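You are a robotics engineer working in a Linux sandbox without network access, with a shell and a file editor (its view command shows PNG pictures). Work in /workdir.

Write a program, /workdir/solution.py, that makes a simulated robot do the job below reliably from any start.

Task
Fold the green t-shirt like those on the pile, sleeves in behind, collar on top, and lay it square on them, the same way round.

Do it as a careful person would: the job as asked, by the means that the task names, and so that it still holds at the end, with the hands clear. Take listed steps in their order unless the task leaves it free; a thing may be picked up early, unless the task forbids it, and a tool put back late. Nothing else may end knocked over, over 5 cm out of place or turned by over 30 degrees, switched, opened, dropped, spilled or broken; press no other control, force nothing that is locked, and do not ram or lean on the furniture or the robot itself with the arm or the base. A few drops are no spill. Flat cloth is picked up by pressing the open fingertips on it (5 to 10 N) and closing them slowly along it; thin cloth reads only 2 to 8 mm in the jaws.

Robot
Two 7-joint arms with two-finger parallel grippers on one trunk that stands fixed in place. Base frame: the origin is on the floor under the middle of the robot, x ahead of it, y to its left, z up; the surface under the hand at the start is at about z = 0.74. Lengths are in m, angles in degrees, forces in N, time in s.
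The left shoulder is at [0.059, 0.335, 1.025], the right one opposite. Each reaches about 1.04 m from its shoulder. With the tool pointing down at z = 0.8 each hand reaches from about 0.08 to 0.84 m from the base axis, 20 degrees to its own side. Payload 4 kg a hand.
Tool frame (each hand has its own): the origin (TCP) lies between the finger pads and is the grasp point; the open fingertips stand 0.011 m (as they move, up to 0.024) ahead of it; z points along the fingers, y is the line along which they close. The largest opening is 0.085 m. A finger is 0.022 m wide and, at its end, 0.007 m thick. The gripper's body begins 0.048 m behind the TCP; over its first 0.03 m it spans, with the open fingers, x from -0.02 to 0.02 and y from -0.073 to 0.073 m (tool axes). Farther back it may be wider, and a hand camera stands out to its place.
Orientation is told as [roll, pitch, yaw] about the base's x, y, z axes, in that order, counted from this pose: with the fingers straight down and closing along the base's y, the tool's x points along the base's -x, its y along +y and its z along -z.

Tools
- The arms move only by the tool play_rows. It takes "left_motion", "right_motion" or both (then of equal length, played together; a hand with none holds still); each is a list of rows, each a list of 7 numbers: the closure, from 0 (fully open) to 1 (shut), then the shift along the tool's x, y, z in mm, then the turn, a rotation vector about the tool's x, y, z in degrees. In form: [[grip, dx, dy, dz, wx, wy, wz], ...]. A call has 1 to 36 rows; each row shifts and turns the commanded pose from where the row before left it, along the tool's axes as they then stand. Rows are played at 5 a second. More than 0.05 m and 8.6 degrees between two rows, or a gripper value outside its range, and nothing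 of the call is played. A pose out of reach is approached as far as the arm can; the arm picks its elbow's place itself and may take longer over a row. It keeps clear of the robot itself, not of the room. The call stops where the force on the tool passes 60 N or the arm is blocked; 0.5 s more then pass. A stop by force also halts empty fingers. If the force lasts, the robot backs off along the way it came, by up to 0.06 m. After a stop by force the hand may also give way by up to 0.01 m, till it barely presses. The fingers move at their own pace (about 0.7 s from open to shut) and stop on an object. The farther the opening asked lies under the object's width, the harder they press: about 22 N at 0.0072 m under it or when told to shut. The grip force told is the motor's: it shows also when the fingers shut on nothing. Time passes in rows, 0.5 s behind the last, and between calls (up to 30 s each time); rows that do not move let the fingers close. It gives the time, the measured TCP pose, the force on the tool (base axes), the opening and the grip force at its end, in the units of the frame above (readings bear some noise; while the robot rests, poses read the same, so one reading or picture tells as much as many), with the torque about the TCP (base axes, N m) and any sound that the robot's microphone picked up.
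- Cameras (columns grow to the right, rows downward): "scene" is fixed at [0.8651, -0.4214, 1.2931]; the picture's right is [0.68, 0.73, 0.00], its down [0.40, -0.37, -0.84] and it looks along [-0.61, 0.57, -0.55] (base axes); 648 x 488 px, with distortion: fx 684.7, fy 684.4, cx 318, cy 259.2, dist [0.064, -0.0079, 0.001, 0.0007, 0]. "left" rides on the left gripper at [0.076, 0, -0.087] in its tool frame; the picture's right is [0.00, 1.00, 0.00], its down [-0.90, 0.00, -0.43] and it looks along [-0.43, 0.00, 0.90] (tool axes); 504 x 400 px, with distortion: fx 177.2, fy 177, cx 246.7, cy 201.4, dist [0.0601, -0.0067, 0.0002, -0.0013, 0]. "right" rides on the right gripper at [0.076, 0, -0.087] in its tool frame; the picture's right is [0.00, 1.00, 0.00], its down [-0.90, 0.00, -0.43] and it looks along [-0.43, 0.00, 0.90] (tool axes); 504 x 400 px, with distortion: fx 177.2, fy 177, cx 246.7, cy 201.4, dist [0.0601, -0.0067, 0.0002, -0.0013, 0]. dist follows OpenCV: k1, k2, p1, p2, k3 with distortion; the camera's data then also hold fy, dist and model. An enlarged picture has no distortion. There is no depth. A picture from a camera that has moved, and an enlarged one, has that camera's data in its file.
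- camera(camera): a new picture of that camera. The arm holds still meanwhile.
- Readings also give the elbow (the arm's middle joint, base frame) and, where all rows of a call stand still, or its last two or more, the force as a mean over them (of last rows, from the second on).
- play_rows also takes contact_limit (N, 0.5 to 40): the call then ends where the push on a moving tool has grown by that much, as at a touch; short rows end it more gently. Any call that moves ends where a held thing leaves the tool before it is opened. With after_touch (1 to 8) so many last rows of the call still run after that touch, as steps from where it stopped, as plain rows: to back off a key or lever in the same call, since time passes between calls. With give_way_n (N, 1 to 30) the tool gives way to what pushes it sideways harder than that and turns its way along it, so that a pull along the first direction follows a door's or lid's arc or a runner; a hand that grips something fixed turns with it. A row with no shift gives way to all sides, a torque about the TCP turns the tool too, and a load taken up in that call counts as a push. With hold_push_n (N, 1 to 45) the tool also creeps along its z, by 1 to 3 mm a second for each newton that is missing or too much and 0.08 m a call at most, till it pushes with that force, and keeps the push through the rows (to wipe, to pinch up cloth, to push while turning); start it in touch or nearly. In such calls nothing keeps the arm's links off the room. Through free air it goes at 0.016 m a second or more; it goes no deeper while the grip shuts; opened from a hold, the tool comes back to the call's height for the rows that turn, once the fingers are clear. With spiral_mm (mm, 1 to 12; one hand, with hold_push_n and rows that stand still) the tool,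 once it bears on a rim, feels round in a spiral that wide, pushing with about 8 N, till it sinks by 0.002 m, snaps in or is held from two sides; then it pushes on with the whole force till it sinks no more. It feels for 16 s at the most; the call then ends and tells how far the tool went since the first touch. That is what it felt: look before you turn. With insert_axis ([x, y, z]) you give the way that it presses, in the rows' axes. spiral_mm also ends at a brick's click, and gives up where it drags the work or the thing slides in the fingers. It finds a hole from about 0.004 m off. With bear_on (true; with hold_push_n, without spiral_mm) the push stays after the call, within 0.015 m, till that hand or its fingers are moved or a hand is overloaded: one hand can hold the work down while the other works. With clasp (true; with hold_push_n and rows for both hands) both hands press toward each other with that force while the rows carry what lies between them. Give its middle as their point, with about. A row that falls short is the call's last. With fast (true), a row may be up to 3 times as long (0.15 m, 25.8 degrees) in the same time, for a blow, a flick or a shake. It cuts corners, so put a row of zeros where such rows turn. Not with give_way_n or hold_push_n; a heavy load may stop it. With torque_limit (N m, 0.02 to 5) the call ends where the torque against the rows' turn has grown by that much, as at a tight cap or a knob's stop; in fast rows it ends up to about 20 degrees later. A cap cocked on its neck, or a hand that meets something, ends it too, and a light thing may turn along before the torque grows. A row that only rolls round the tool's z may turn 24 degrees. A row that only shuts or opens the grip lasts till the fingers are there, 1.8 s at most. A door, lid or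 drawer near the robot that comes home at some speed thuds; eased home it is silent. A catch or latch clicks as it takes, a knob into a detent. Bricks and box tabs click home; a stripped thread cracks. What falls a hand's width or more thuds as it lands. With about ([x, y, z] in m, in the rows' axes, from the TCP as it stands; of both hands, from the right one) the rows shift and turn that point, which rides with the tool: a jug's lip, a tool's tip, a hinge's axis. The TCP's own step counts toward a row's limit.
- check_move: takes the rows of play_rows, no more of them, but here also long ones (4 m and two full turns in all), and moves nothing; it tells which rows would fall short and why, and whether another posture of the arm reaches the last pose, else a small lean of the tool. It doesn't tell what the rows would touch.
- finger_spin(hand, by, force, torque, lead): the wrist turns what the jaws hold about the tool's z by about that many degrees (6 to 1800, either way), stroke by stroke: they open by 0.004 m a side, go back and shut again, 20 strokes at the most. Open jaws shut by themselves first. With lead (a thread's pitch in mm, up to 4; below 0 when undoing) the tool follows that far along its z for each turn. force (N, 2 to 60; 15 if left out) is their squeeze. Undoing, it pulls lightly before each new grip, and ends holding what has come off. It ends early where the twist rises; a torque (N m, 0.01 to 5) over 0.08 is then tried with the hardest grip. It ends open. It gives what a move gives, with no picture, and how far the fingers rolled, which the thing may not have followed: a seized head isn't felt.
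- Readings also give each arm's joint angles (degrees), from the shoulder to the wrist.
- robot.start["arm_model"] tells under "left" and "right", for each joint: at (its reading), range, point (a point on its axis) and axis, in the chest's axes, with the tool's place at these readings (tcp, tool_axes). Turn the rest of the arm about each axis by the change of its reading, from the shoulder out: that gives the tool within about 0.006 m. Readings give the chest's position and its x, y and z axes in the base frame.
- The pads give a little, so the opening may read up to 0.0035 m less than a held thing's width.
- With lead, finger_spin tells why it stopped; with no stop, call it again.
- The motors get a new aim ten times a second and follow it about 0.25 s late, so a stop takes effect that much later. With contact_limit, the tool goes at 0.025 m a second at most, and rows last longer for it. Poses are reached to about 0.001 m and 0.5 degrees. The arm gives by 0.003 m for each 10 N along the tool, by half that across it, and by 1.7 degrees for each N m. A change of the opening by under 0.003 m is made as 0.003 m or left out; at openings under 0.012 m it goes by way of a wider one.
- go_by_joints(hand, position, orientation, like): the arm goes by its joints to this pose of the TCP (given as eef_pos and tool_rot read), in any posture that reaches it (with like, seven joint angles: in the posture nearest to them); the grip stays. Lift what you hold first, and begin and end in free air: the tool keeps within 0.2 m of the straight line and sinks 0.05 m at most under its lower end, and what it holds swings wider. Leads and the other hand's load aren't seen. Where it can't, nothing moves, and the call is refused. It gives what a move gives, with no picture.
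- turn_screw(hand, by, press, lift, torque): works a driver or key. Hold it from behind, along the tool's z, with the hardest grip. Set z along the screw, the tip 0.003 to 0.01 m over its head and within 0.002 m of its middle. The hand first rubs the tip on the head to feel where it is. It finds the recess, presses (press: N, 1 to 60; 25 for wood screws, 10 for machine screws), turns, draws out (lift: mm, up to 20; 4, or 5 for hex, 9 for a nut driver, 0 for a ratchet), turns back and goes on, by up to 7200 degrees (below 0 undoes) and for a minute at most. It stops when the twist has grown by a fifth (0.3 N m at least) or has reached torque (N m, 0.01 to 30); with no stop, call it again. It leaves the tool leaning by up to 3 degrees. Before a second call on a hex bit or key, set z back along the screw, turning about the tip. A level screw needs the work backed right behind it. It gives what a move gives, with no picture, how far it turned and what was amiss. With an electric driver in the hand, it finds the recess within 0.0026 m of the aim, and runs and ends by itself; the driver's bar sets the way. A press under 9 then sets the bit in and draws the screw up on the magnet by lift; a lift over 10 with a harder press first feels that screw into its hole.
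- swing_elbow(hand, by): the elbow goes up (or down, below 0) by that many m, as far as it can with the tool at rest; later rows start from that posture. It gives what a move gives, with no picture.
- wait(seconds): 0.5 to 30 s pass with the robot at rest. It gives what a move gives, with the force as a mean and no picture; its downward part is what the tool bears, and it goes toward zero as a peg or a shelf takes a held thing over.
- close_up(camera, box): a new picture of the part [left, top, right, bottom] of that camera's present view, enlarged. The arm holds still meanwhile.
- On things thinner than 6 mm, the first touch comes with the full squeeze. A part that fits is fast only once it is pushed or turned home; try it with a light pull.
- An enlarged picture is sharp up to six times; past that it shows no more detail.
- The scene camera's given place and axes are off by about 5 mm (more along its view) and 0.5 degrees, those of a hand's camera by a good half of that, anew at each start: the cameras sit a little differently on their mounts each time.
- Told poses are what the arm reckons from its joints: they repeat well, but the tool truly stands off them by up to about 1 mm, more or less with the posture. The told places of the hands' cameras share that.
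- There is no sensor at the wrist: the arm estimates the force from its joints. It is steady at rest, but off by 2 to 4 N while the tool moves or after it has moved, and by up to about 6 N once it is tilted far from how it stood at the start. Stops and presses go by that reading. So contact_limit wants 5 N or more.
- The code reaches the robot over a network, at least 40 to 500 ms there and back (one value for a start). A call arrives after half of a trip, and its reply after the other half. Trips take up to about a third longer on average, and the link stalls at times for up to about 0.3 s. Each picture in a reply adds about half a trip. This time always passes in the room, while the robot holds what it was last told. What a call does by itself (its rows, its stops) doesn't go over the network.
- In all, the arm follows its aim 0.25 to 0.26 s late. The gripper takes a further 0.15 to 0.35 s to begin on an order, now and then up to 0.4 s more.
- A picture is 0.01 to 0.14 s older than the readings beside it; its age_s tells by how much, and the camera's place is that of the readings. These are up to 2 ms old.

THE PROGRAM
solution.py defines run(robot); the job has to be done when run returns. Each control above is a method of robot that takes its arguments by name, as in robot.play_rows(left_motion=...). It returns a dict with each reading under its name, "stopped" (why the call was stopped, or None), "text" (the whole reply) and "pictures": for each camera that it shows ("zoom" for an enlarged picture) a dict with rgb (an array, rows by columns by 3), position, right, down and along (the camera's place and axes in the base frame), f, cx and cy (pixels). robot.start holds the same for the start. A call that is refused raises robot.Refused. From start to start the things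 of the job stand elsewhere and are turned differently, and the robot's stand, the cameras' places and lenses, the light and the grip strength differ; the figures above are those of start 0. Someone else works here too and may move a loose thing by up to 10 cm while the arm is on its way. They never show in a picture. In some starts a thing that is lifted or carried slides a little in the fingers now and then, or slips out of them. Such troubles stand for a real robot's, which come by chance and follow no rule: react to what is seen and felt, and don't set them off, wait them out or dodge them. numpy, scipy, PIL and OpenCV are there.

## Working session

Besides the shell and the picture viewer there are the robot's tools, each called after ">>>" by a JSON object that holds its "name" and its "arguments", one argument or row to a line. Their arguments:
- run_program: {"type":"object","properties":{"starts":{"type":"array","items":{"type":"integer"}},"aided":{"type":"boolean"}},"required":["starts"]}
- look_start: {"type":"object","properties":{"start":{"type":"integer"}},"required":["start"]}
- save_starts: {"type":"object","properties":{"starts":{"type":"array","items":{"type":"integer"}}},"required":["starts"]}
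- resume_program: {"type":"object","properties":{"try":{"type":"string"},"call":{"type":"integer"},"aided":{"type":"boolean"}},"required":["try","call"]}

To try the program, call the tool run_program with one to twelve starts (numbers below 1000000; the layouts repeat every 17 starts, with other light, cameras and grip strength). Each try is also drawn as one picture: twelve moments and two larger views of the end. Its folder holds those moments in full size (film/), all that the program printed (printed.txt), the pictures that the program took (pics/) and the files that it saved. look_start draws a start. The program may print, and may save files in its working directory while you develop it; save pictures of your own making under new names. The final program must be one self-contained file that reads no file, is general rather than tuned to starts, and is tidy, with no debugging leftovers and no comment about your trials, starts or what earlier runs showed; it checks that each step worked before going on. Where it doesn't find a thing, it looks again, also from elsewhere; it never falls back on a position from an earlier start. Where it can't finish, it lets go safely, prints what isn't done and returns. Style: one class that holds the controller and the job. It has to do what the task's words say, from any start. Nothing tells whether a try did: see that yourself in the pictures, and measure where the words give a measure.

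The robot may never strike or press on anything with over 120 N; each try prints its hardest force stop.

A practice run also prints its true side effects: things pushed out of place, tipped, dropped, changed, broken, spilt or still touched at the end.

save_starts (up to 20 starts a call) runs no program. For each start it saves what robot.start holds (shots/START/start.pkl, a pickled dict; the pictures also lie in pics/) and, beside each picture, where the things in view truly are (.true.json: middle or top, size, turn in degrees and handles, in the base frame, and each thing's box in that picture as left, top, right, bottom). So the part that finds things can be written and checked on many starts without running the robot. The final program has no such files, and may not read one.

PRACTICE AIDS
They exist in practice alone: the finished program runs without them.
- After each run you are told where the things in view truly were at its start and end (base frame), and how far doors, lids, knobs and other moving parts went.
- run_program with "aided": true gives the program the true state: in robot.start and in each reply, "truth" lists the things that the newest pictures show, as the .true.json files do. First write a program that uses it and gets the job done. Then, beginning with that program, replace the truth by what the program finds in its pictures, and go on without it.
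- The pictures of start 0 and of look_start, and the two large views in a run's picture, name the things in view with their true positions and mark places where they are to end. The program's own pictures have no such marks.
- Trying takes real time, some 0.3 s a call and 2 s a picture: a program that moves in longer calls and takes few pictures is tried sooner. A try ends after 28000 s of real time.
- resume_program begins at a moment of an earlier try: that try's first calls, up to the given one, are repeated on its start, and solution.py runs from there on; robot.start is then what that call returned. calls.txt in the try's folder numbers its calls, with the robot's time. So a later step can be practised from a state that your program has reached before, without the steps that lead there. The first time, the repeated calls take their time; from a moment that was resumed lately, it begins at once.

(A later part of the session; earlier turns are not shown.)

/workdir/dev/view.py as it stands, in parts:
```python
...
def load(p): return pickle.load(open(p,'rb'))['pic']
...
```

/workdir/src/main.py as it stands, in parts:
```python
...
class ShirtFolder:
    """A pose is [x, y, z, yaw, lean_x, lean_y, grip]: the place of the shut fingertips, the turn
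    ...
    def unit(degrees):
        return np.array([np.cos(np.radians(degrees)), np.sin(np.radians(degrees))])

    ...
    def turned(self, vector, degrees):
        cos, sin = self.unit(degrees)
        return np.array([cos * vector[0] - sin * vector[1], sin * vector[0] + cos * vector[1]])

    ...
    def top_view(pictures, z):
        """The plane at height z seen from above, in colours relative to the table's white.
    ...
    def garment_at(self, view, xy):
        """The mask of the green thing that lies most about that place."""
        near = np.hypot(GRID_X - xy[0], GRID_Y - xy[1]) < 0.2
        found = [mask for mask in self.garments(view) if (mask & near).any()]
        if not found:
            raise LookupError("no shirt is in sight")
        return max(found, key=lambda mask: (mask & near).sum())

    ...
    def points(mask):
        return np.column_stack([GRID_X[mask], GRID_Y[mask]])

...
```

```bash
cd /workdir && cat dev/final.py dev/table.py dev/profs.py dev/kdry.py; ls runs; ls runs/027* | head -30
```

```text
"""final.py RUN [RUN..]: last picture over the pile, with the bare pile's outline (white) from the picture before."""
import sys; sys.path[:0]=['/workdir/dev','/workdir/src']
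from view import *
import glob, json, os, re
def pics(run):
    out=[]
    for f in sorted(glob.glob(f'{run}/pics/*_left.json')):
        j=json.load(open(f)); j=j.get('camera',j)
        p={k:(np.array(v,float) if isinstance(v,list) else v) for k,v in j.items()}; p['rgb']=cv2.imread(f[:-4]+'png')[...,::-1]; p['name']=os.path.basename(f)
        out.append(p)
    return out
def mask(im):
    im=cv2.GaussianBlur(im.astype('f4'),(0,0),1.5); w=np.percentile(im.reshape(-1,3),93,axis=0); b,g,r=np.moveaxis(im/w,2,0)
    m=((g-r>0.09*(g+r+0.25))&(g>b)).astype('u1'); c,_=cv2.findContours(m,cv2.RETR_EXTERNAL,cv2.CHAIN_APPROX_NONE)
    return max(c,key=cv2.contourArea)
if __name__=='__main__':
    runs=[r for a in sys.argv[1:] for r in sorted(glob.glob(f'/workdir/runs/{a}*'))]
    ims=[]; res=0.0011
    for r in runs:
        P=[p for p in pics(r) if 'dist' in p]; last=P[-1]; c=last['position'][:2]+(-0.031,0)
        if not glob.glob(r+'/v9_left.pkl') and glob.glob(r+'/log.txt') and 'Traceback' in open(r+'/log.txt').read(): continue
        prev=[p for p in P[:-1] if np.linalg.norm(p['position']-last['position'])<0.05]
        if not prev: print(r,'no pile picture'); continue
        kw=dict(xr=(c[0]-0.23,c[0]+0.23),yr=(c[1]-0.2,c[1]+0.2),res=res,grid=False)
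        a=ortho(prev[-1],0.774,**kw); b=ortho(last,0.795,**kw); ca,cb=mask(a),mask(b)
        b=np.clip((b/np.percentile(b,95))**0.7*240,0,255).astype('u1')
        cv2.drawContours(b,[ca],0,(255,255,255),1)
        (x,y),(w,h),t=cv2.minAreaRect(ca)
        if t>45: t-=90
        if t<-45: t+=90
        R=np.array([[np.cos(np.radians(t)),np.sin(np.radians(t))],[-np.sin(np.radians(t)),np.cos(np.radians(t))]])
        A=(ca[:,0]-(x,y))@R.T*res*1000; B=(cb[:,0]-(x,y))@R.T*res*1000
        d=[A[:,0].min()-B[:,0].min(),B[:,0].max()-A[:,0].max(),A[:,1].min()-B[:,1].min(),B[:,1].max()-A[:,1].max()]
        txt='L%+d R%+d far%+d near%+d'%tuple(d); txt2='%dx%d (%dx%d)'%(*np.ptp(B,axis=0),*np.ptp(A,axis=0))
        name=os.path.basename(r); print(name,txt,txt2)
        for i,s in enumerate((name+' '+txt2,txt)): cv2.putText(b,s,(3,14+i*395),0,.45,(0,0,255),1,cv2.LINE_AA)
        ims.append(b[:415,:360])
    cols=4 if len(ims)>6 or len(ims)==4 else min(3,len(ims))
    if len(ims)>8: cols=(len(ims)+1)//2; ims=[cv2.resize(i,None,fx=260/360*6/cols if cols>4 else 1,fy=260/360*6/cols,interpolation=cv2.INTER_AREA) for i in ims]
    while len(ims)%cols: ims.append(ims[0]*0)
    cv2.imwrite('/workdir/pics/f.png',np.vstack([np.hstack(ims[k:k+cols]) for k in range(0,len(ims),cols)]))
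"""table.py RUN..: numbers per start from the true state"""
import sys,pickle,glob,re,ast
import numpy as np
def T(r,tag,name='green t-shirt'):
    try: d=pickle.load(open(f'{r}/{tag}_left.pkl','rb'))
    except Exception: return None
    tr=d['truth'] or []; tr=tr['things'] if isinstance(tr,dict) else tr
    return next((t for t in tr if t['name']==name),None)
for r in [r for a in sys.argv[1:] for r in sorted(glob.glob(f'/workdir/runs/{a}*'))]:
    tags=sorted(int(re.search(r'v(\d+)[a-z]?_',f).group(1)) for f in glob.glob(r+'/v*_left.pkl'))
    log=open(r+'/log.txt').read()
    if 10 not in tags: print(r[-11:],'failed',log.strip().split('\n')[-1][:90]); continue
    n=tags[-1]; f=T(r,f'v{n}'); p=T(r,f'v{n}','folded green t-shirt'); k=T(r,f'v{n-3}')
    if not f or not p: continue
    outl=[ast.literal_eval(l.split('outline')[1].strip()) for l in log.split('\n') if '== outline' in l]
    a=np.radians(p['yaw']+90); R=np.array([[np.cos(a),np.sin(a)],[-np.sin(a),np.cos(a)]]); loc=lambda q:(R@(np.array(q[:2])-p['centre'][:2])*1000).round().astype(int)
    L=log.split('\n'); i=max(j for j,l in enumerate(L) if l.startswith('pinch')); w=[re.search(r'w(0\.\d+)',L[i+j]).group(1)[3:] for j in (1,2)]
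    print(r[-11:],'pk %.3fx%.3f'%(outl[-2]['length'],outl[-2]['width']),'hemgap %3d'%(1000*(k['own_corners'][0][1]-k['own_corners'][1][1])),'hang',*[int(1000*(c[0][1]-c[1][1])) for c in [ast.literal_eval(l.split('own')[1].split('neck')[0].strip()) for l in L if 'held own' in l]],'w',*w,
      '| neck',loc(f['neck']),'hem',loc(f['own_corners'][0]),loc(f['own_corners'][1]),'corn',*[loc(c) for c in f['corners']],'top',f['top_z'],'| %.3fx%.3f'%(outl[-1]['length'],outl[-1]['width']))
import sys; sys.path[:0]=['/workdir/src','/workdir/dev']
import glob,pickle,os,ast,re
from main import *
k=ShirtFolder.__new__(ShirtFolder)
def shape(r,tag,z=TABLE+.006):
    ds=[pickle.load(open(f'{r}/{tag}_{h}.pkl','rb')) for h in HANDS]
    k.left_limit=ast.literal_eval([l for l in open(r+'/log.txt') if '== table' in l][-1].split('table')[1].strip())[1]
    tr=ds[0]['truth'] or []; tr=tr['things'] if isinstance(tr,dict) else tr
    t=next((t for t in tr if t['name']=='green t-shirt'),None)
    p=[d['pic'] for d in ds]; c=(p[0]['position'][:2]+np.array(p[1]['position'][:2]))/2
    return k.shirt_in(p,c,z),t
US=(0.05,0.1,0.15,0.2,0.3,0.4,0.5,0.58)
def prof(pts,m,al,out,us=US):
    u=(pts-m)@al; u-=u.min(); v=(pts-m)@out
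    return np.array([v[np.abs(u-x)<.01].max(initial=-9) for x in us])
f=lambda a:' '.join('%+3d'%x for x in np.clip(1000*a,-99,99))
if __name__=='__main__':
  A=[]
  for r in [r for a in sys.argv[1:] for r in sorted(glob.glob(f'/workdir/runs/{a}*'))]:
    if not os.path.exists(r+'/v6_right.pkl'): continue
    k.shirt,t=shape(r,'v4'); m,al,w=k.body(); ac=k.turned(al,90); nk=(np.array(t['neck'][:2])-m)@ac if t else 0
    b,_=shape(r,'v5'); c,t6=shape(r,'v6')
    L5=prof(b,m,al,ac)-.1375; L=prof(c,m,al,ac)-.1375; R=prof(c,m,al,-ac)-.1375; n6=(np.array(t6['neck'][:2])-m)@ac if t6 else 0
    print(r[-11:].replace('start',''),'rot%+2.0f neck%+3d%+3d'%(k.bearing(al),1000*nk,1000*n6),'L',f(L),'R',f(R),'W',f(L+R)[:19]); A.append(np.r_[L5,L,R,L+R])
  A=np.array(A)
  for n,i in (('L5',0),('L',8),('R',16),('W',24)): print(n,'mean',f(A[:,i:i+8].mean(0)),'sd',f(A[:,i:i+8].std(0)))
import sys; sys.path[:0]=['/workdir/src','/workdir/dev']
import json, glob
import main; from main import *
from fake import Fake
class K(ShirtFolder):
    next=None
    def picture(self,hand): return None
    def shirt_in(self,*a): return self.next
    def look_at_pile(self,xy): self.picture_over(xy-(0,.12)); self.picture_over(xy)
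    def move(self,*w,**o):
        try: super().move(*w)
        except RuntimeError as e: self.robot.stat[self.robot.stage]['err']=9
        if VERBOSE: print(self.robot.stage,*[(np.round(self.measured(h)[:3],3).tolist(),np.round(self.state[h+'_joint angles']).astype(int).tolist()) for h in HANDS])
def rect(x0,x1,y0,y1): return ShirtFolder.points((GRID_X>x0)&(GRID_X<x1)&(GRID_Y>y0)&(GRID_Y<y1))
def one(s):
    th={}
    for f in glob.glob(f'/workdir/shots/{s}/pics/*.true.json'):
        for t in json.load(open(f))['things']: th[t['name']]=t
    gx,gy=th['small martini glass']['centre'][:2]; edge=gx-0.362; yp=gy+0.821
    B,A=[np.array(c[:2]) for c in th['green t-shirt']['own_corners'][:2]]
    r=Fake(s); k=K(r)
    k.survey((0.52,0)); k.picture_over(np.array(th['green t-shirt']['centre'][:2])+(0,0.3))
    k.right_limit,k.left_limit=yp-0.785,yp-0.135; k.collar_x=c=max(edge,0.265); m=yp-0.475; k.middle=np.array([max(edge+0.26,0.53),m]); k.wall=edge+.731
    k.pile={"centre":np.array([edge+0.218,yp]),"along":np.array([1.,0]),"length":.353,"width":.275,"top":.779}
    r.stage='quarter'; k.shirt=k.next=np.array([A+(0.01,0),B+(0.02,0)]); k.quarter_turn(); k.measure_pile(); x,y=k.middle[0],max(P['least'],k.right_limit+P['room'])+P['down'][-1][0]-.11
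    body=rect(c+.02,c+.635,m-.237,m+.237); sh=np.vstack([body,rect(c+.12,c+.22,m-.3,m+.3)])
    r.stage='spread'; k.shirt=rect(x-.23,x+.23,y-.1,y+.125); k.next=sh; k.spread()
    r.stage='smooth'; k.shirt=np.vstack([rect(c+.12,c+.635,m-.237,m+.237),rect(c+.02,c+.2,m-.15,m+.15),rect(c+.17,c+.22,m-.28,m+.28)]); k.smooth_sleeves()
    for h in HANDS:
        r.stage='side '+h; k.fold_flap(h,SUB(h),np.array([c+.45,m]),np.array([1.,0])); k.look_at_shirt()
    r.stage='hem'; k.shirt=rect(c+.015,c+.64,m-.14,m+.14); k.next=rect(c+.02,c+.37,m-.137,m+.137); k.fold_hem()
    r.stage='stack'; k.stack(); k.measure_pile()
    for st in r.stat.values(): st['wall']=yp+0.175-st.pop('ymax'); st['board']=st.pop('ymin')-(yp-0.9)
    if TRACE:
        for t in [t for t in r.trace if t[0]==TRACE][::4]: print(*t[1:])
    return r.stat,r.t
SUB=lambda h:HANDS
if 'far' in sys.argv: sys.argv.remove('far'); SUB=lambda h:[h]
if 'near' in sys.argv: sys.argv.remove('near'); SUB=lambda h:[HANDS[h=='left']]
TRACE=None
for a in [a for a in sys.argv if a.startswith('V=')]: P.update(V[a[2:]]); sys.argv.remove(a)
if sys.argv[-1][0]=='@': TRACE=sys.argv.pop()[1:].replace('_',' ')
VERBOSE=False
if __name__=='__main__':
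    starts=[int(a) for a in sys.argv[1:]] or [7,12,2,16,0,9,6]
    from multiprocessing import Pool
    res=Pool(2).map(one,starts)
    for stage in ([TRACE] if TRACE else res[0][0]):
        out=[]
        for key,f in (('err',max),('clear',min),('cam',min),('q4',max),('q6lo',min),('q6hi',max),('q7',max),('q3',max),('wall',min),('low',min)):
            v,s=f((r[0][stage][key],s) for r,s in zip(res,starts)); out.append('%s %s(%d)'%(key,('%.0f' if key[0]=='q' else '%.3f')%v,s))
        print('%-10s'%stage,*out)
    print('time',[round(r[1]) for r in res])
002_start0
003_start0
004_start0
005_start0
006_start0
007_start0
008_start0
009_start0
010_start12
010_start14
010_start2
010_start7
011_start0
012_start1
012_start12
012_start14
012_start16
012_start2
012_start5
012_start7
012_start9
013_start12
013_start16
013_start2
013_start7
014_start12
014_start16
014_start2
014_start7
015_start12
015_start16
015_start2
015_start7
016_start2
017_start2
018_start12
018_start16
018_start2
018_start3
018_start5
018_start7
019_start17
019_start19
019_start21
019_start24
019_start26
019_start29
019_start31
019_start33
020_start34
020_start35
020_start36
020_start37
020_start39
020_start40
020_start41
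020_start42
020_start44
020_start45
020_start46
020_start50
021_start35
022_start51
022_start52
022_start53
022_start54
022_start55
022_start56
022_start57
022_start58
022_start59
022_start60
022_start61
022_start62
023_start63
023_start64
023_start65
023_start66
023_start67
023_start68
023_start69
023_start70
023_start71
023_start75
023_start76
023_start80
024_start42
024_start57
024_start63
024_start69
024_start70
024_start71
024_start76
024_start80
024_start81
024_start82
024_start83
024_start84
025_start82
026_start82
027_start70
027_start71
027_start76
027_start80
027_start82
027_start85
027_start86
027_start87
027_start88
027_start89
027_start90
027_start92
runs/027_start70:
calls.txt
film
film.png
log.txt
p0_left.pkl
p0a_left.pkl
pics
printed.txt
rel5_left.pkl
rel5_right.pkl
rel6_left.pkl
rel6_right.pkl
rel7_left.pkl
rel7_right.pkl
solution.py
v10_left.pkl
v10a_left.pkl
v1_left.pkl
v1_right.pkl
v1a_left.pkl
v3_left.pkl
v3_right.pkl
v3a_left.pkl
v3a_right.pkl
v4_left.pkl
v4_right.pkl
v5_left.pkl
v5_right.pkl
v6_left.pkl
```

```bash
cd /workdir && python3 dev/profs.py 027; python3 dev/table.py 027; python3 dev/final.py 027; python3 dev/stages.py 027 v4:0.2:0.96:0.38 v6:0.22:0.97:0.38:0.755; cat dev/stages.py
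```

```text
027_70 rot-3 neck -4 -5 L -10  -8 -11 -11 -11 -13 -15 -21 R  -1  +1  +3  +4  +3  +1  +1  -2 W -12  -6  -7  -7  -8
027_71 rot-4 neck -2 -3 L  +5 +10 +11  +6  +2  +0  -1 -11 R  +2  -6  -5  -4  -3  -3  -4  -7 W  +7  +3  +5  +2  +0
027_76 rot-5 neck +0 -1 L  -4  +0  -1  -3  -3  -6 -13 -22 R  +2  +6  +9 +10  +8  +8  +8  +6 W  -1  +6  +7  +6  +4
027_80 rot-1 neck -9 -8 L -21 -23 -20 -23 -22 -19 -20 -21 R +10 +12 +13 +15 +15 +12  +7  +0 W -10 -10  -6  -8  -6
027_82 rot-1 neck +1 -1 L  -2  +7  +8  +7  +6  +4  +2  -3 R  +1  +2  +3  +3  +1  +0  -3 -11 W  +0  +9 +11 +11  +7
027_85 rot-4 neck -7-11 L -12  -9  -9  -9  -8  -4  -5 -12 R -19 -18 -17 -21 -20 -26 -27 -29 W -32 -28 -27 -31 -29
027_86 rot-5 neck +0 +2 L  +0  +3  +2  +0  -4  -7 -14 -19 R  -4  +1  +3  +2  -1  +2  +2  +2 W  -5  +4  +6  +3  -5
027_87 rot-5 neck +3 +3 L  -2  +0  +0  +0  -2  -3  -9 -25 R  -3  +6  +9  +9  +8  +9  +7  +1 W  -6  +6  +9 +10  +6
027_88 rot-5 neck +0 +0 L  -1  +3  +6  +6  +4  -1  -6 -22 R -34 -31 -32 -34 -37 -29 -24 -19 W -35 -28 -26 -28 -33
027_89 rot+1 neck-10 -8 L  +4  +6  +1  -1  -2  -8 -12 -15 R +26 +29 +19 +14  +6  +3  -2  -9 W +31 +35 +21 +13  +3
027_90 rot-4 neck +3 +4 L  -5  +2  +3  +3  -4  -9 -17 -29 R -14 -11  -9  -8  -6  -3  -2  -8 W -20  -8  -5  -5 -10
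027_92 rot-4 neck -7 -4 L  -9  -5  -6  -8 -12 -14 -21 -35 R  -4  +1  +6  +7  +5  +5  +6  +3 W -14  -4  +0  +0  -7
L5 mean  -4  +0  +0  -2  -5  -7 -11 -19 sd  +6  +8  +8  +8  +7  +6  +6  +8
L mean  -5  -1  -1  -2  -4  -6 -11 -20 sd  +7  +8  +8  +8  +7  +6  +7  +8
R mean  -3  +0  +0  +0  -1  -1  -2  -6 sd +14 +14 +13 +14 +13 +12 +11 +10
W mean  -8  -1  +0  -2  -6  -8 -13 -26 sd +16 +16 +13 +13 +12 +11  +9  +9
027_start70 pk 0.321x0.270 hemgap  43 hang w 083 068 | neck [158   0] hem [133  67] [154 -63] corn [-176  126] [-166 -139] [ 149 -113] [125 141] top 0.824 | 0.345x0.285
027_start71 pk 0.331x0.283 hemgap  65 hang w 068 056 | neck [159 -15] hem [140 102] [127 -73] corn [-166  128] [-172 -132] [ 126 -151] [140 139] top 0.82 | 0.346x0.291
027_start76 pk 0.326x0.282 hemgap  78 hang w 081 081 | neck [165  -3] hem [125  68] [105 -94] corn [-168  135] [-185 -133] [ 131 -144] [148 119] top 0.82 | 0.352x0.290
027_start80 pk 0.326x0.268 hemgap  53 hang w 077 083 | neck [162   0] hem [127  51] [ 148 -143] corn [-173  116] [-177 -145] [ 144 -168] [144 124] top 0.816 | 0.348x0.276
027_start82 pk 0.324x0.282 hemgap  46 hang w 080 076 | neck [159 -12] hem [80 58] [124 -76] corn [-182  128] [-177 -150] [ 128 -152] [129 127] top 0.819 | 0.350x0.288
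027_start85 pk 0.330x0.244 hemgap  13 hang w 065 084 | neck [154 -31] hem [126  51] [121 -72] corn [-182 -130] [ 146 -150] [141 118] [-172  120] top 0.822 | 0.351x0.268
027_start86 pk 0.333x0.281 hemgap  87 hang w 061 063 | neck [174   9] hem [ 95 120] [116 -99] corn [-176  133] [-175 -135] [ 153 -132] [143 152] top 0.818 | 0.363x0.303
027_start87 pk 0.327x0.283 hemgap  96 hang w 072 068 | neck [170  13] hem [129  99] [112 -73] corn [-162  135] [-164 -136] [ 149 -131] [150 144] top 0.823 | 0.354x0.289
027_start88 pk 0.335x0.250 hemgap  54 hang w 071 088 | neck [177  -9] hem [105  71] [ 99 -63] corn [-177  120] [-183 -120] [ 166 -130] [155 122] top 0.819 | 0.368x0.260
027_start89 pk 0.331x0.295 hemgap  42 hang w 084 075 | neck [172  -2] hem [99 55] [130 -65] corn [-173  139] [-174 -133] [ 140 -157] [164 119] top 0.819 | 0.368x0.296
027_start90 pk 0.332x0.269 hemgap  47 hang w 064 068 | neck [174 -14] hem [103  76] [100 -88] corn [-178  121] [-165 -137] [ 150 -144] [148 120] top 0.821 | 0.354x0.284
027_start92 pk 0.333x0.269 hemgap  61 hang w 077 083 | neck [168   4] hem [117  58] [101 -83] corn [-169  136] [-174 -132] [ 148 -138] [146 137] top 0.82 | 0.356x0.284
027_start70 L+12 R+4 far-7 near+6 293x350 (277x351)
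027_start71 L+16 R+16 far-5 near+2 307x344 (274x347)
027_start76 L+3 R+16 far-1 near+12 298x364 (278x352)
027_start80 L-5 R+21 far+0 near+2 294x355 (277x353)
027_start82 L+0 R+26 far-6 near+8 302x351 (276x349)
027_start85 L-6 R+15 far-7 near+9 285x351 (276x350)
027_start86 L+22 R+15 far+12 near+4 316x369 (278x352)
027_start87 L+10 R+12 far+8 near+4 301x364 (277x352)
027_start88 L-6 R+0 far+15 near+9 270x375 (277x350)
027_start89 L+11 R+18 far+7 near+11 304x368 (274x349)
027_start90 L+3 R+11 far+6 near+3 289x357 (274x347)
027_start92 L+7 R+9 far+4 near+3 292x359 (276x351)
"""stages.py RUN tag:x0:x1:halfwidth[:z] ... : one row per tag, one column per start"""
import sys; sys.path.insert(0,'/workdir/dev')
from view import *
import glob, os
runs=[os.path.basename(r) for r in sorted(glob.glob(f'/workdir/runs/{sys.argv[1]}*'))]
N=6 if len(runs)>8 else len(runs); W=min(380,1560//N); rows=[]; allruns=runs
for runs,a in [((allruns[i:i+N]+['x']*N)[:N],a) for a in sys.argv[2:] for i in range(0,len(allruns),N)]:
    t,*b=a.split(':'); b=list(map(float,b)); z=b[3] if len(b)>3 else 0.75; res=2*b[2]/W; row=[]
    for r in runs:
        f=f'/workdir/runs/{r}/{t}_left.pkl'; H=int((b[1]-b[0])/res)-1
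        if not os.path.exists(f): row.append(np.zeros((H,W-1,3),'u1')); continue
        d=pickle.load(open(f,'rb')); y=d['pic']['position'][1]-0.124+0.008
        im=both(r,t,xr=b[:2],yr=(y-b[2],y+b[2]),res=res,z=z,grid=False)
        tr=d.get('truth') or []
        for th in (tr['things'] if isinstance(tr,dict) else tr):
            if th['name']=='green t-shirt':
                for c in th['own_corners']+[th['neck']]: cv2.circle(im,(int((y+b[2]-c[1])/res),int((b[1]-c[0])/res)),2,(0,0,255),-1)
        row.append(im[:H,:W-1])
    rows.append(np.hstack(row))
cv2.imwrite('/workdir/pics/o.png',np.vstack(rows))
```

View /workdir/pics/f.png

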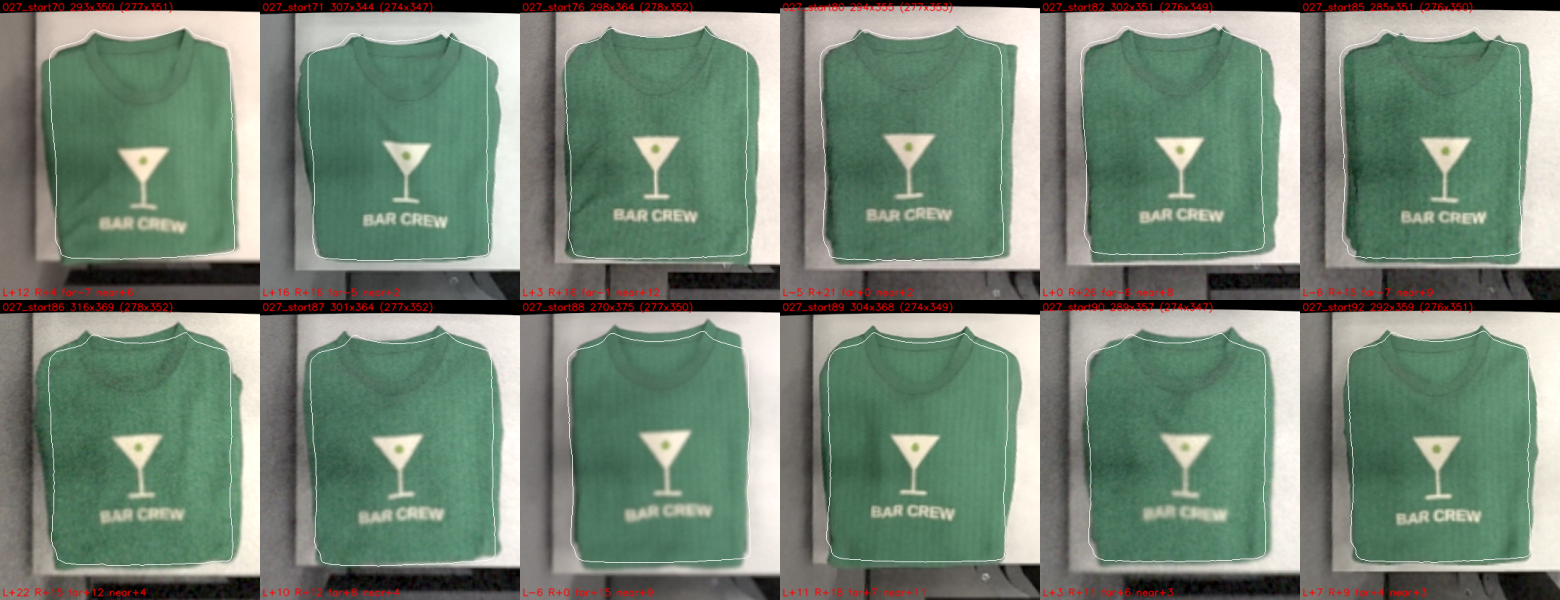

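View /workdir/pics/o.png

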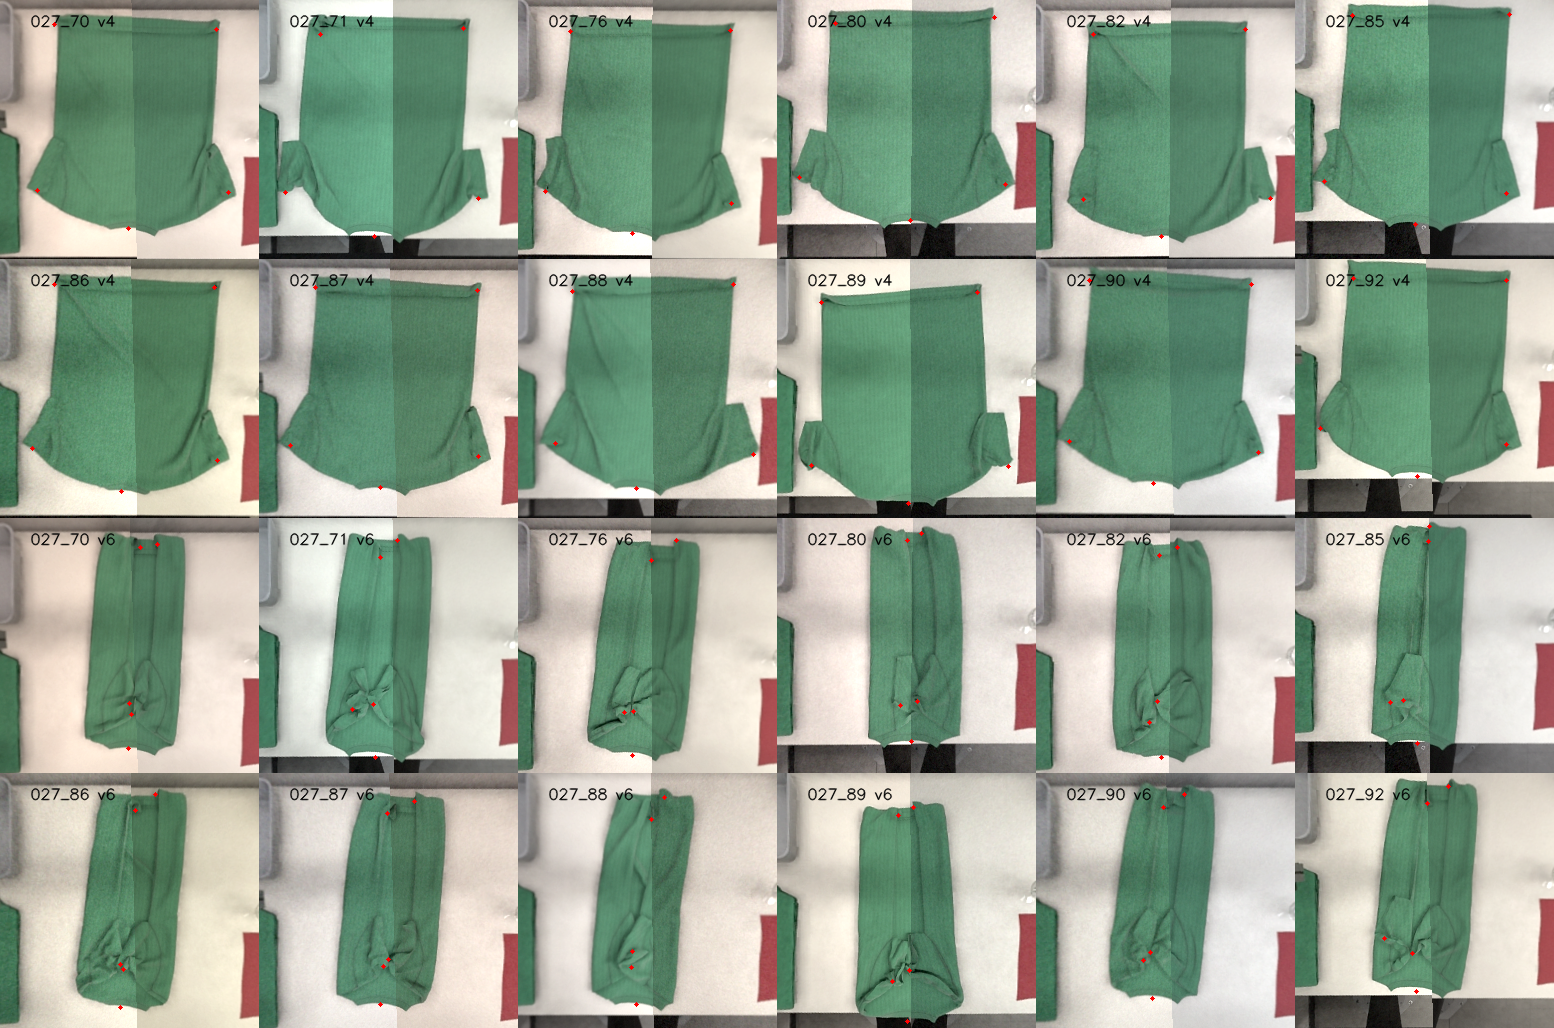

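```bash
cd /workdir && for s in 85 88 87; do echo "=== $s"; awk '/view v5/{f=1} /view v6/{print; exit} f' runs/027_start$s/log.txt | cut -c1-170 | grep -v "^survey" | head -48 | sed 's/F \[[^]]*\]//' ; done
```

```text
=== 85
  view v5 own [[0.902, -0.045, 0.754], [0.917, -0.283, 0.745], [0.395, -0.273, 0.749], [0.441, 0.01, 0.761]] neck [0.308, -0.006, 0.742] mid [0.611, -0.067, 0.746] top 0.
  == body [[0.714, -0.083], [0.998, -0.07], 0.369]
fold_flap t=130.2 real=591  
     L [ 0.407 -0.022  0.845] [126   7  -9]  w0.0424 [ 41  29  -4 105   1  35   9]
     R [ 0.925 -0.277  0.848] [-184   41   -3]  w0.0359 [11 61 13 55 -8 26 -6]
fold_flap t=141.3 real=599  
     L [ 0.387 -0.301  0.807] [126  22 -29]  w0.0424 [ 52  50 -23  91  82  23 -82]
     R [ 0.924 -0.278  0.807] [-184   41   -3]  w0.0359 [-14  77 -62  54  96  48 -55]
pinch t=142.4 real=603  
     L [ 0.386 -0.301  0.751] [126  21 -30]  w0.0424 [  55   55  -18   92   99   19 -100]
     R [ 0.924 -0.277  0.753] [-184   40   -3]  w0.0359 [-14  81 -61  54  99  44 -57]
pinch t=144.2 real=619  
     L [ 0.406 -0.296  0.75 ] [126  22 -30]  w0.0027 [  53   55  -18   91  102   17 -101]
     R [ 0.935 -0.262  0.75 ] [-184   41   -3]  w0.0041 [-11  82 -60  50  99  44 -57]
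turn_flap t=148.0 real=656  
     L [ 0.427 -0.021  0.757] [226   6  -8]  w0.0027 [  24   44  -27  105   37   29 -121]
     R [ 0.946 -0.09   0.757] [-184   41   -3]  w0.0041 [ 12  87 -60  25  93  51 -52]
let_go t=149.9 real=674  
     L [0.427 0.003 0.841] [226   6  -9]  w0.0348 [  15   35  -37  105   30   38 -113]
     R [ 0.947 -0.065  0.838] [-184   44   -2]  w0.0348 [ 13  81 -61  28  93  53 -54]
fold_flap t=152.4 real=695  
     L [0.419 0.103 0.9  ] [227   0   0]  w0.0348 [  4  29 -40 100  22  59 -99]
     R [ 0.702 -0.248  0.951] [-184    0    0]  w0.0348 [ -8  65 -78  36  65 103 -32]
     L [0.606 0.152 1.146] [90  8 -3]  w0.0000 [ -2  43 -70  38  48 108  52]
     R [ 0.606 -0.247  1.146] [-90   7   1]  w0.0000 [-14  44 -78  42  52 110  58]
  view v6 own [[0.9, -0.045, 0.754], [0.944, -0.048, 0.748], [0.432, 0.065, 0.78], [0.438, 0.027, 0.762]] neck [0.311, -0.013, 0.742] mid [0.614, -0.016, 0.749] top 0.791
=== 88
  view v5 own [[0.835, -0.046, 0.756], [0.885, -0.286, 0.747], [0.389, -0.344, 0.751], [0.402, 0.01, 0.745]] neck [0.291, -0.001, 0.742] mid [0.594, -0.068, 0.747] top 0.
  == body [[0.704, -0.086], [0.995, -0.104], 0.37]
fold_flap t=131.0 real=608  
     L [ 0.421 -0.058  0.847] [124   7 -10]  w0.0424 [42 32 -5 99  1 37  9]
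     R [ 0.89  -0.279  0.847] [-186   41   -4]  w0.0368 [ 14  56  16  66  -8  18 -10]
fold_flap t=142.4 real=617  
     L [ 0.39  -0.335  0.807] [124  22 -33]  w0.0424 [ 59  51 -14  88  84  15 -86]
     R [ 0.89  -0.278  0.807] [-186   41   -5]  w0.0368 [-16  73 -58  66 100  47 -68]
pinch t=143.6 real=621  
     L [ 0.392 -0.336  0.753] [124  22 -33]  w0.0424 [  59   57  -13   88  107   16 -108]
     R [ 0.89  -0.279  0.753] [-186   41   -4]  w0.0368 [-16  77 -56  66 106  44 -73]
pinch t=145.4 real=637  
     L [ 0.411 -0.327  0.749] [124  23 -33]  w0.0020 [  56   57  -15   88  111   15 -109]
     R [ 0.9   -0.263  0.752] [-186   42   -5]  w0.0028 [-13  78 -56  63 106  44 -73]
turn_flap t=150.3 real=686  
     L [0.446 0.003 0.761] [224   7 -10]  w0.0020 [  22   42  -24  106   30   25 -108]
     R [ 0.915 -0.103  0.759] [-186   42   -5]  w0.0028 [  7  82 -56  43 100  52 -69]
let_go t=152.2 real=705  
     L [0.448 0.029 0.84 ] [224   7 -10]  w0.0349 [  13   34  -32  105   23   36 -100]
     R [ 0.92  -0.081  0.842] [-186   41   -5]  w0.0349 [ 11  78 -61  35  94  58 -58]
fold_flap t=154.6 real=723  
     L [0.42  0.104 0.9  ] [224   0  -1]  w0.0349 [  7  28 -36 101  18  57 -94]
     R [ 0.7   -0.247  0.948] [-186    1    1]  w0.0349 [ -9  64 -76  39  63 101 -35]
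     L [0.566 0.152 1.146] [90  5 -2]  w0.0000 [ -3  39 -66  45  40 107  51]
     R [ 0.565 -0.246  1.147] [-90   4   0]  w0.0000 [-17  40 -76  49  45 110  55]
  view v6 own [[0.834, -0.045, 0.756], [0.897, -0.083, 0.75], [0.447, 0.011, 0.787], [0.402, 0.013, 0.745]] neck [0.292, -0.001, 0.742] mid [0.596, -0.014, 0.75] top 0.79
=== 87
  view v5 own [[0.852, -0.128, 0.753], [0.869, -0.391, 0.744], [0.384, -0.392, 0.757], [0.405, -0.122, 0.757]] neck [0.293, -0.106, 0.742] mid [0.593, -0.174, 0.747] top 
  == body [[0.702, -0.196], [0.995, -0.096], 0.37]
fold_flap t=141.4 real=672  
     L [ 0.398 -0.137  0.848] [125   8 -12]  w0.0424 [53 36 -2 92  1 38  0]
     R [ 0.873 -0.391  0.848] [-185   44   -4]  w0.0364 [ -1  53   6  76 -16   8  12]
fold_flap t=154.6 real=683  
     L [ 0.368 -0.416  0.807] [124  27 -39]  w0.0424 [  68   57   -8   80  102   17 -109]
     R [ 0.873 -0.39   0.807] [-186   44   -4]  w0.0364 [-30  72 -60  75 107  40 -68]
pinch t=156.1 real=688  
     L [ 0.369 -0.416  0.754] [124  27 -39]  w0.0424 [  66   63  -12   79  117   21 -121]
     R [ 0.872 -0.389  0.753] [-185   44   -4]  w0.0360 [-29  77 -58  75 114  39 -73]
pinch t=157.9 real=702  
     L [ 0.389 -0.408  0.751] [125  27 -39]  w0.0000 [  64   63  -13   79  120   21 -123]
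     R [ 0.878 -0.372  0.751] [-186   44   -5]  w0.0024 [-27  77 -58  74 116  40 -76]
pinch t=159.0 real=710  
     L [ 0.389 -0.408  0.78 ] [125  27 -39]  w0.0000 [  65   60  -11   80  113   19 -117]
     R [ 0.878 -0.372  0.751] [-186   44   -5]  w0.0024 [-27  77 -58  74 116  40 -76]
pinch t=160.4 real=720  
     L [ 0.37  -0.405  0.754] [124  27 -39]  w0.0424 [  64   62  -14   82  121   23 -124]
     R [ 0.878 -0.372  0.751] [-186   44   -5]  w0.0024 [-27  77 -58  74 116  40 -76]
pinch t=162.4 real=736  
     L [ 0.391 -0.397  0.75 ] [125  27 -39]  w0.0020 [  62   63  -15   81  124   22 -125]
     R [ 0.878 -0.372  0.751] [-186   44   -5]  w0.0024 [-27  77 -58  74 116  40 -76]
turn_flap t=167.6 real=780  
     L [ 0.417 -0.134  0.761] [224   8 -12]  w0.0020 [  37   48  -24   93   34   31 -124]
     R [ 0.893 -0.21   0.762] [-186   44   -5]  w0.0024 [ -9  78 -57  65 112  48 -80]
let_go t=169.6 real=798  
     L [ 0.418 -0.108  0.843] [225   8 -12]  w0.0348 [  30   39  -31   94   30   39 -120]
     R [ 0.897 -0.186  0.843] [-186   44   -5]  w0.0352 [ -6  72 -61  61 104  53 -72]
fold_flap t=172.3 real=804  
     L [ 0.421 -0.     0.901] [224   0   0]  w0.0348 [  21   36  -36   87   22   64 -105]
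     R [ 0.7  -0.35  0.95] [-185    0    0]  w0.0352 [-19  64 -77  39  64 102 -26]
     L [0.565 0.05  1.146] [90  8 -4]  w0.0000 [ 10  42 -64  38  44 106  43]
     R [ 0.566 -0.349  1.146] [-90   4   0]  w0.0000 [-30  40 -78  50  45 110  66]
  view v6 own [[0.852, -0.128, 0.753], [0.887, -0.207, 0.758], [0.426, -0.133, 0.757], [0.403, -0.118, 0.758]] neck [0.294, -0.107, 0.742] mid [0.596, -0.14, 0.749] top 0
```

```bash
cd /workdir && python3 - <<'E'
import pickle,glob
for r in sorted(glob.glob('runs/027*')):
    d=pickle.load(open(r+'/v10_left.pkl','rb')); tr=d['truth']; tr=tr['things'] if isinstance(tr,dict) else tr
    for t in tr:
        if 'shirt' in t['name']:
            if r.endswith('70'): print(t)
            else: print(r[-2:],t['name'],t.get('size'),t.get('yaw'),t['centre'])
E
```

```text
{'name': 'green t-shirt', 'centre': [0.39, 0.333, 0.792], 'corners': [[0.228, 0.45, 0.807], [0.247, 0.185, 0.797], [0.561, 0.222, 0.79], [0.528, 0.475, 0.813]], 'top_z': 0.824, 'own_corners': [[0.539, 0.402, 0.782], [0.564, 0.272, 0.781], [0.433, 0.337, 0.786], [0.473, 0.343, 0.792]], 'lies_open': 0.28, 'neck': [0.566, 0.336, 0.788]}
{'name': 'folded green t-shirt', 'centre': [0.408, 0.33, 0.769], 'size': [0.286, 0.372, 0.02], 'yaw': -88.0, 'tilt': 0, 'foot_top_z': [0.76, 0.779]}
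{'name': 'folded green t-shirt', 'centre': [0.425, 0.336, 0.749], 'size': [0.286, 0.372, 0.02], 'yaw': -90.0, 'tilt': 0, 'foot_top_z': [0.736, 0.762]}
71 green t-shirt None None [0.461, 0.432, 0.794]
71 folded green t-shirt [0.286, 0.372, 0.02] -89.0 [0.475, 0.43, 0.769]
76 green t-shirt None None [0.394, 0.482, 0.792]
76 folded green t-shirt [0.286, 0.372, 0.02] -89.0 [0.416, 0.485, 0.769]
76 folded green t-shirt [0.286, 0.372, 0.02] -91.0 [0.433, 0.488, 0.749]
80 green t-shirt None None [0.507, 0.515, 0.792]
80 folded green t-shirt [0.286, 0.372, 0.02] -89.0 [0.523, 0.526, 0.769]
80 folded green t-shirt [0.286, 0.372, 0.02] -91.0 [0.541, 0.531, 0.749]
82 green t-shirt None None [0.398, 0.515, 0.794]
82 folded green t-shirt [0.286, 0.372, 0.02] -89.0 [0.423, 0.526, 0.769]
82 folded green t-shirt [0.286, 0.372, 0.02] -91.0 [0.441, 0.531, 0.749]
85 green t-shirt None None [0.503, 0.415, 0.794]
85 folded green t-shirt [0.286, 0.372, 0.02] -89.0 [0.523, 0.426, 0.769]
85 folded green t-shirt [0.286, 0.372, 0.02] -91.0 [0.541, 0.431, 0.749]
86 green t-shirt None None [0.408, 0.375, 0.792]
86 folded green t-shirt [0.286, 0.372, 0.02] -89.0 [0.423, 0.376, 0.769]
87 green t-shirt None None [0.397, 0.328, 0.795]
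87 folded green t-shirt [0.286, 0.372, 0.02] -88.0 [0.409, 0.329, 0.769]
87 folded green t-shirt [0.286, 0.372, 0.02] -90.0 [0.425, 0.336, 0.749]
88 green t-shirt None None [0.454, 0.427, 0.795]
88 folded green t-shirt [0.286, 0.372, 0.02] -88.0 [0.475, 0.429, 0.769]
88 folded green t-shirt [0.286, 0.372, 0.02] -91.0 [0.491, 0.434, 0.749]
89 green t-shirt None None [0.444, 0.479, 0.791]
89 folded green t-shirt [0.286, 0.372, 0.02] -90.0 [0.46, 0.479, 0.769]
89 folded green t-shirt [0.286, 0.372, 0.02] -93.0 [0.477, 0.482, 0.749]
90 green t-shirt None None [0.408, 0.374, 0.794]
90 folded green t-shirt [0.286, 0.372, 0.02] -89.0 [0.423, 0.376, 0.769]
90 folded green t-shirt [0.286, 0.372, 0.02] -91.0 [0.441, 0.381, 0.749]
92 green t-shirt None None [0.504, 0.327, 0.794]
92 folded green t-shirt [0.286, 0.372, 0.02] -89.0 [0.523, 0.326, 0.769]
92 folded green t-shirt [0.286, 0.372, 0.02] -91.0 [0.541, 0.331, 0.749]
```

```bash
cd /workdir && cat > dev/ends.py <<'E'
"""ends.py RUN..: edge profiles of the finished shirt against the top pile shirt's true centre (mm)"""
import sys; sys.path[:0]=['/workdir/src','/workdir/dev']
import glob,pickle,os
from main import *
k=ShirtFolder.__new__(ShirtFolder)
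US=(-0.14,-0.07,0,0.05,0.1,0.13)
def edges(r,tag,z,p):
    d=pickle.load(open(f'{r}/{tag}_left.pkl','rb')); pts=k.points(k.garment_at(k.top_view([d['pic']],z),p['centre'][:2]))
    al=k.unit(p['yaw']+90); u=(pts-p['centre'][:2])@al; v=(pts-p['centre'][:2])@k.turned(al,90)
    return np.array([[(s*v[np.abs(u-x)<.01]).max()+.001 for x in US] for s in (1,-1)]),u.min(),u.max()
f=lambda a:' '.join('%3d'%x for x in 1000*np.ravel(a))
A=[]
for r in [r for a in sys.argv[1:] for r in sorted(glob.glob(f'/workdir/runs/{a}*'))]:
    if not os.path.exists(r+'/v10_left.pkl'): continue
    tr=pickle.load(open(r+'/v10_left.pkl','rb'))['truth']; tr=tr['things'] if isinstance(tr,dict) else tr
    p=next(t for t in tr if t['name']=='folded green t-shirt'); n=next(t for t in tr if t['name']=='green t-shirt')['neck']
    a,b,c,d=edges(r,'v10',.795,p),edges(r,'v10a',.795,p),edges(r,'v9',.772,p),edges(r,'v9a',.772,p)
    nk=k.turned(np.array(n[:2])-p['centre'][:2],-p['yaw']-90)
    print(r[-11:].replace('start',''),'L',f(a[0][0]),'R',f(b[0][1]),'W',f(a[0][0]+b[0][1]),'u',f(a[1:]),'neck',f(nk))
    A.append(np.r_[a[0][0],a[0][1],b[0][0],b[0][1],c[0][0],c[0][1],d[0][0],d[0][1]])
A=np.array(A).reshape(len(A),8,-1)
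for i,n in enumerate(('L mid','R mid','L side','R side','pile L mid','pile R mid','pile L side','pile R side')): print('%-12s'%n,f(A[:,i].mean(0)),' sd',f(A[:,i].std(0)))
E
python3 dev/ends.py 027
```

```text
027_70 L 131 141 147 149 149 148 R 136 138 141 141 136 137 W 268 280 288 290 286 286 u -179 169 neck 158   0
027_71 L 135 144 154 162 157 154 R 130 135 143 147 148 145 W 266 280 298 310 306 300 u -176 164 neck 158 -14
027_76 L 144 145 146 145 148 141 R 135 142 150 147 147 144 W 280 288 296 292 296 286 u -188 173 neck 164  -2
027_80 L 127 122 125 128 127 126 R 150 155 157 162 166 167 W 278 278 282 290 294 294 u -183 169 neck 162   0
027_82 L 129 128 135 138 133 130 R 152 155 161 157 156 151 W 282 284 296 296 290 282 u -189 160 neck 158 -11
027_85 L 131 128 127 130 131 130 R 134 143 145 152 152 149 W 266 272 272 282 284 280 u -187 164 neck 154 -30
027_86 L 141 148 157 164 161 158 R 142 147 153 153 152 135 W 284 296 310 318 313 294 u -179 188 neck 174   8
027_87 L 137 140 145 148 148 145 R 140 147 152 150 141 140 W 278 288 298 298 290 286 u -176 183 neck 169  13
027_88 L 136 132 136 132 132 131 R 129 129 132 134 135 136 W 266 262 268 266 268 268 u -187 184 neck 176  -9
027_89 L 138 146 150 150 152 146 R 129 143 149 153 159 155 W 268 290 300 304 312 302 u -185 180 neck 172  -2
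027_90 L 133 138 143 142 137 132 R 136 139 145 144 144 141 W 270 278 288 286 282 274 u -175 177 neck 173 -14
027_92 L 141 142 145 150 149 142 R 128 137 144 142 138 133 W 270 280 290 292 288 276 u -178 179 neck 168   4
L mid        135 138 142 145 144 141  sd   4   7   9  11  10   9
R mid        137 142 147 148 147 143  sd   8   8   7   6   7   9
L side       134 137 142 146 145 140  sd   8   8  10  12  12  13
R side       137 143 148 148 148 144  sd   7   7   7   7   9   9
pile L mid   140 136 137 139 140 140  sd   2   2   3   2   2   2
pile R mid   134 132 135 136 137 137  sd   4   3   3   3   3   3
pile L side  137 133 137 140 141 140  sd   2   3   3   2   2   3
pile R side  133 133 135 136 136 137  sd   3   3   2   2   2   2
```

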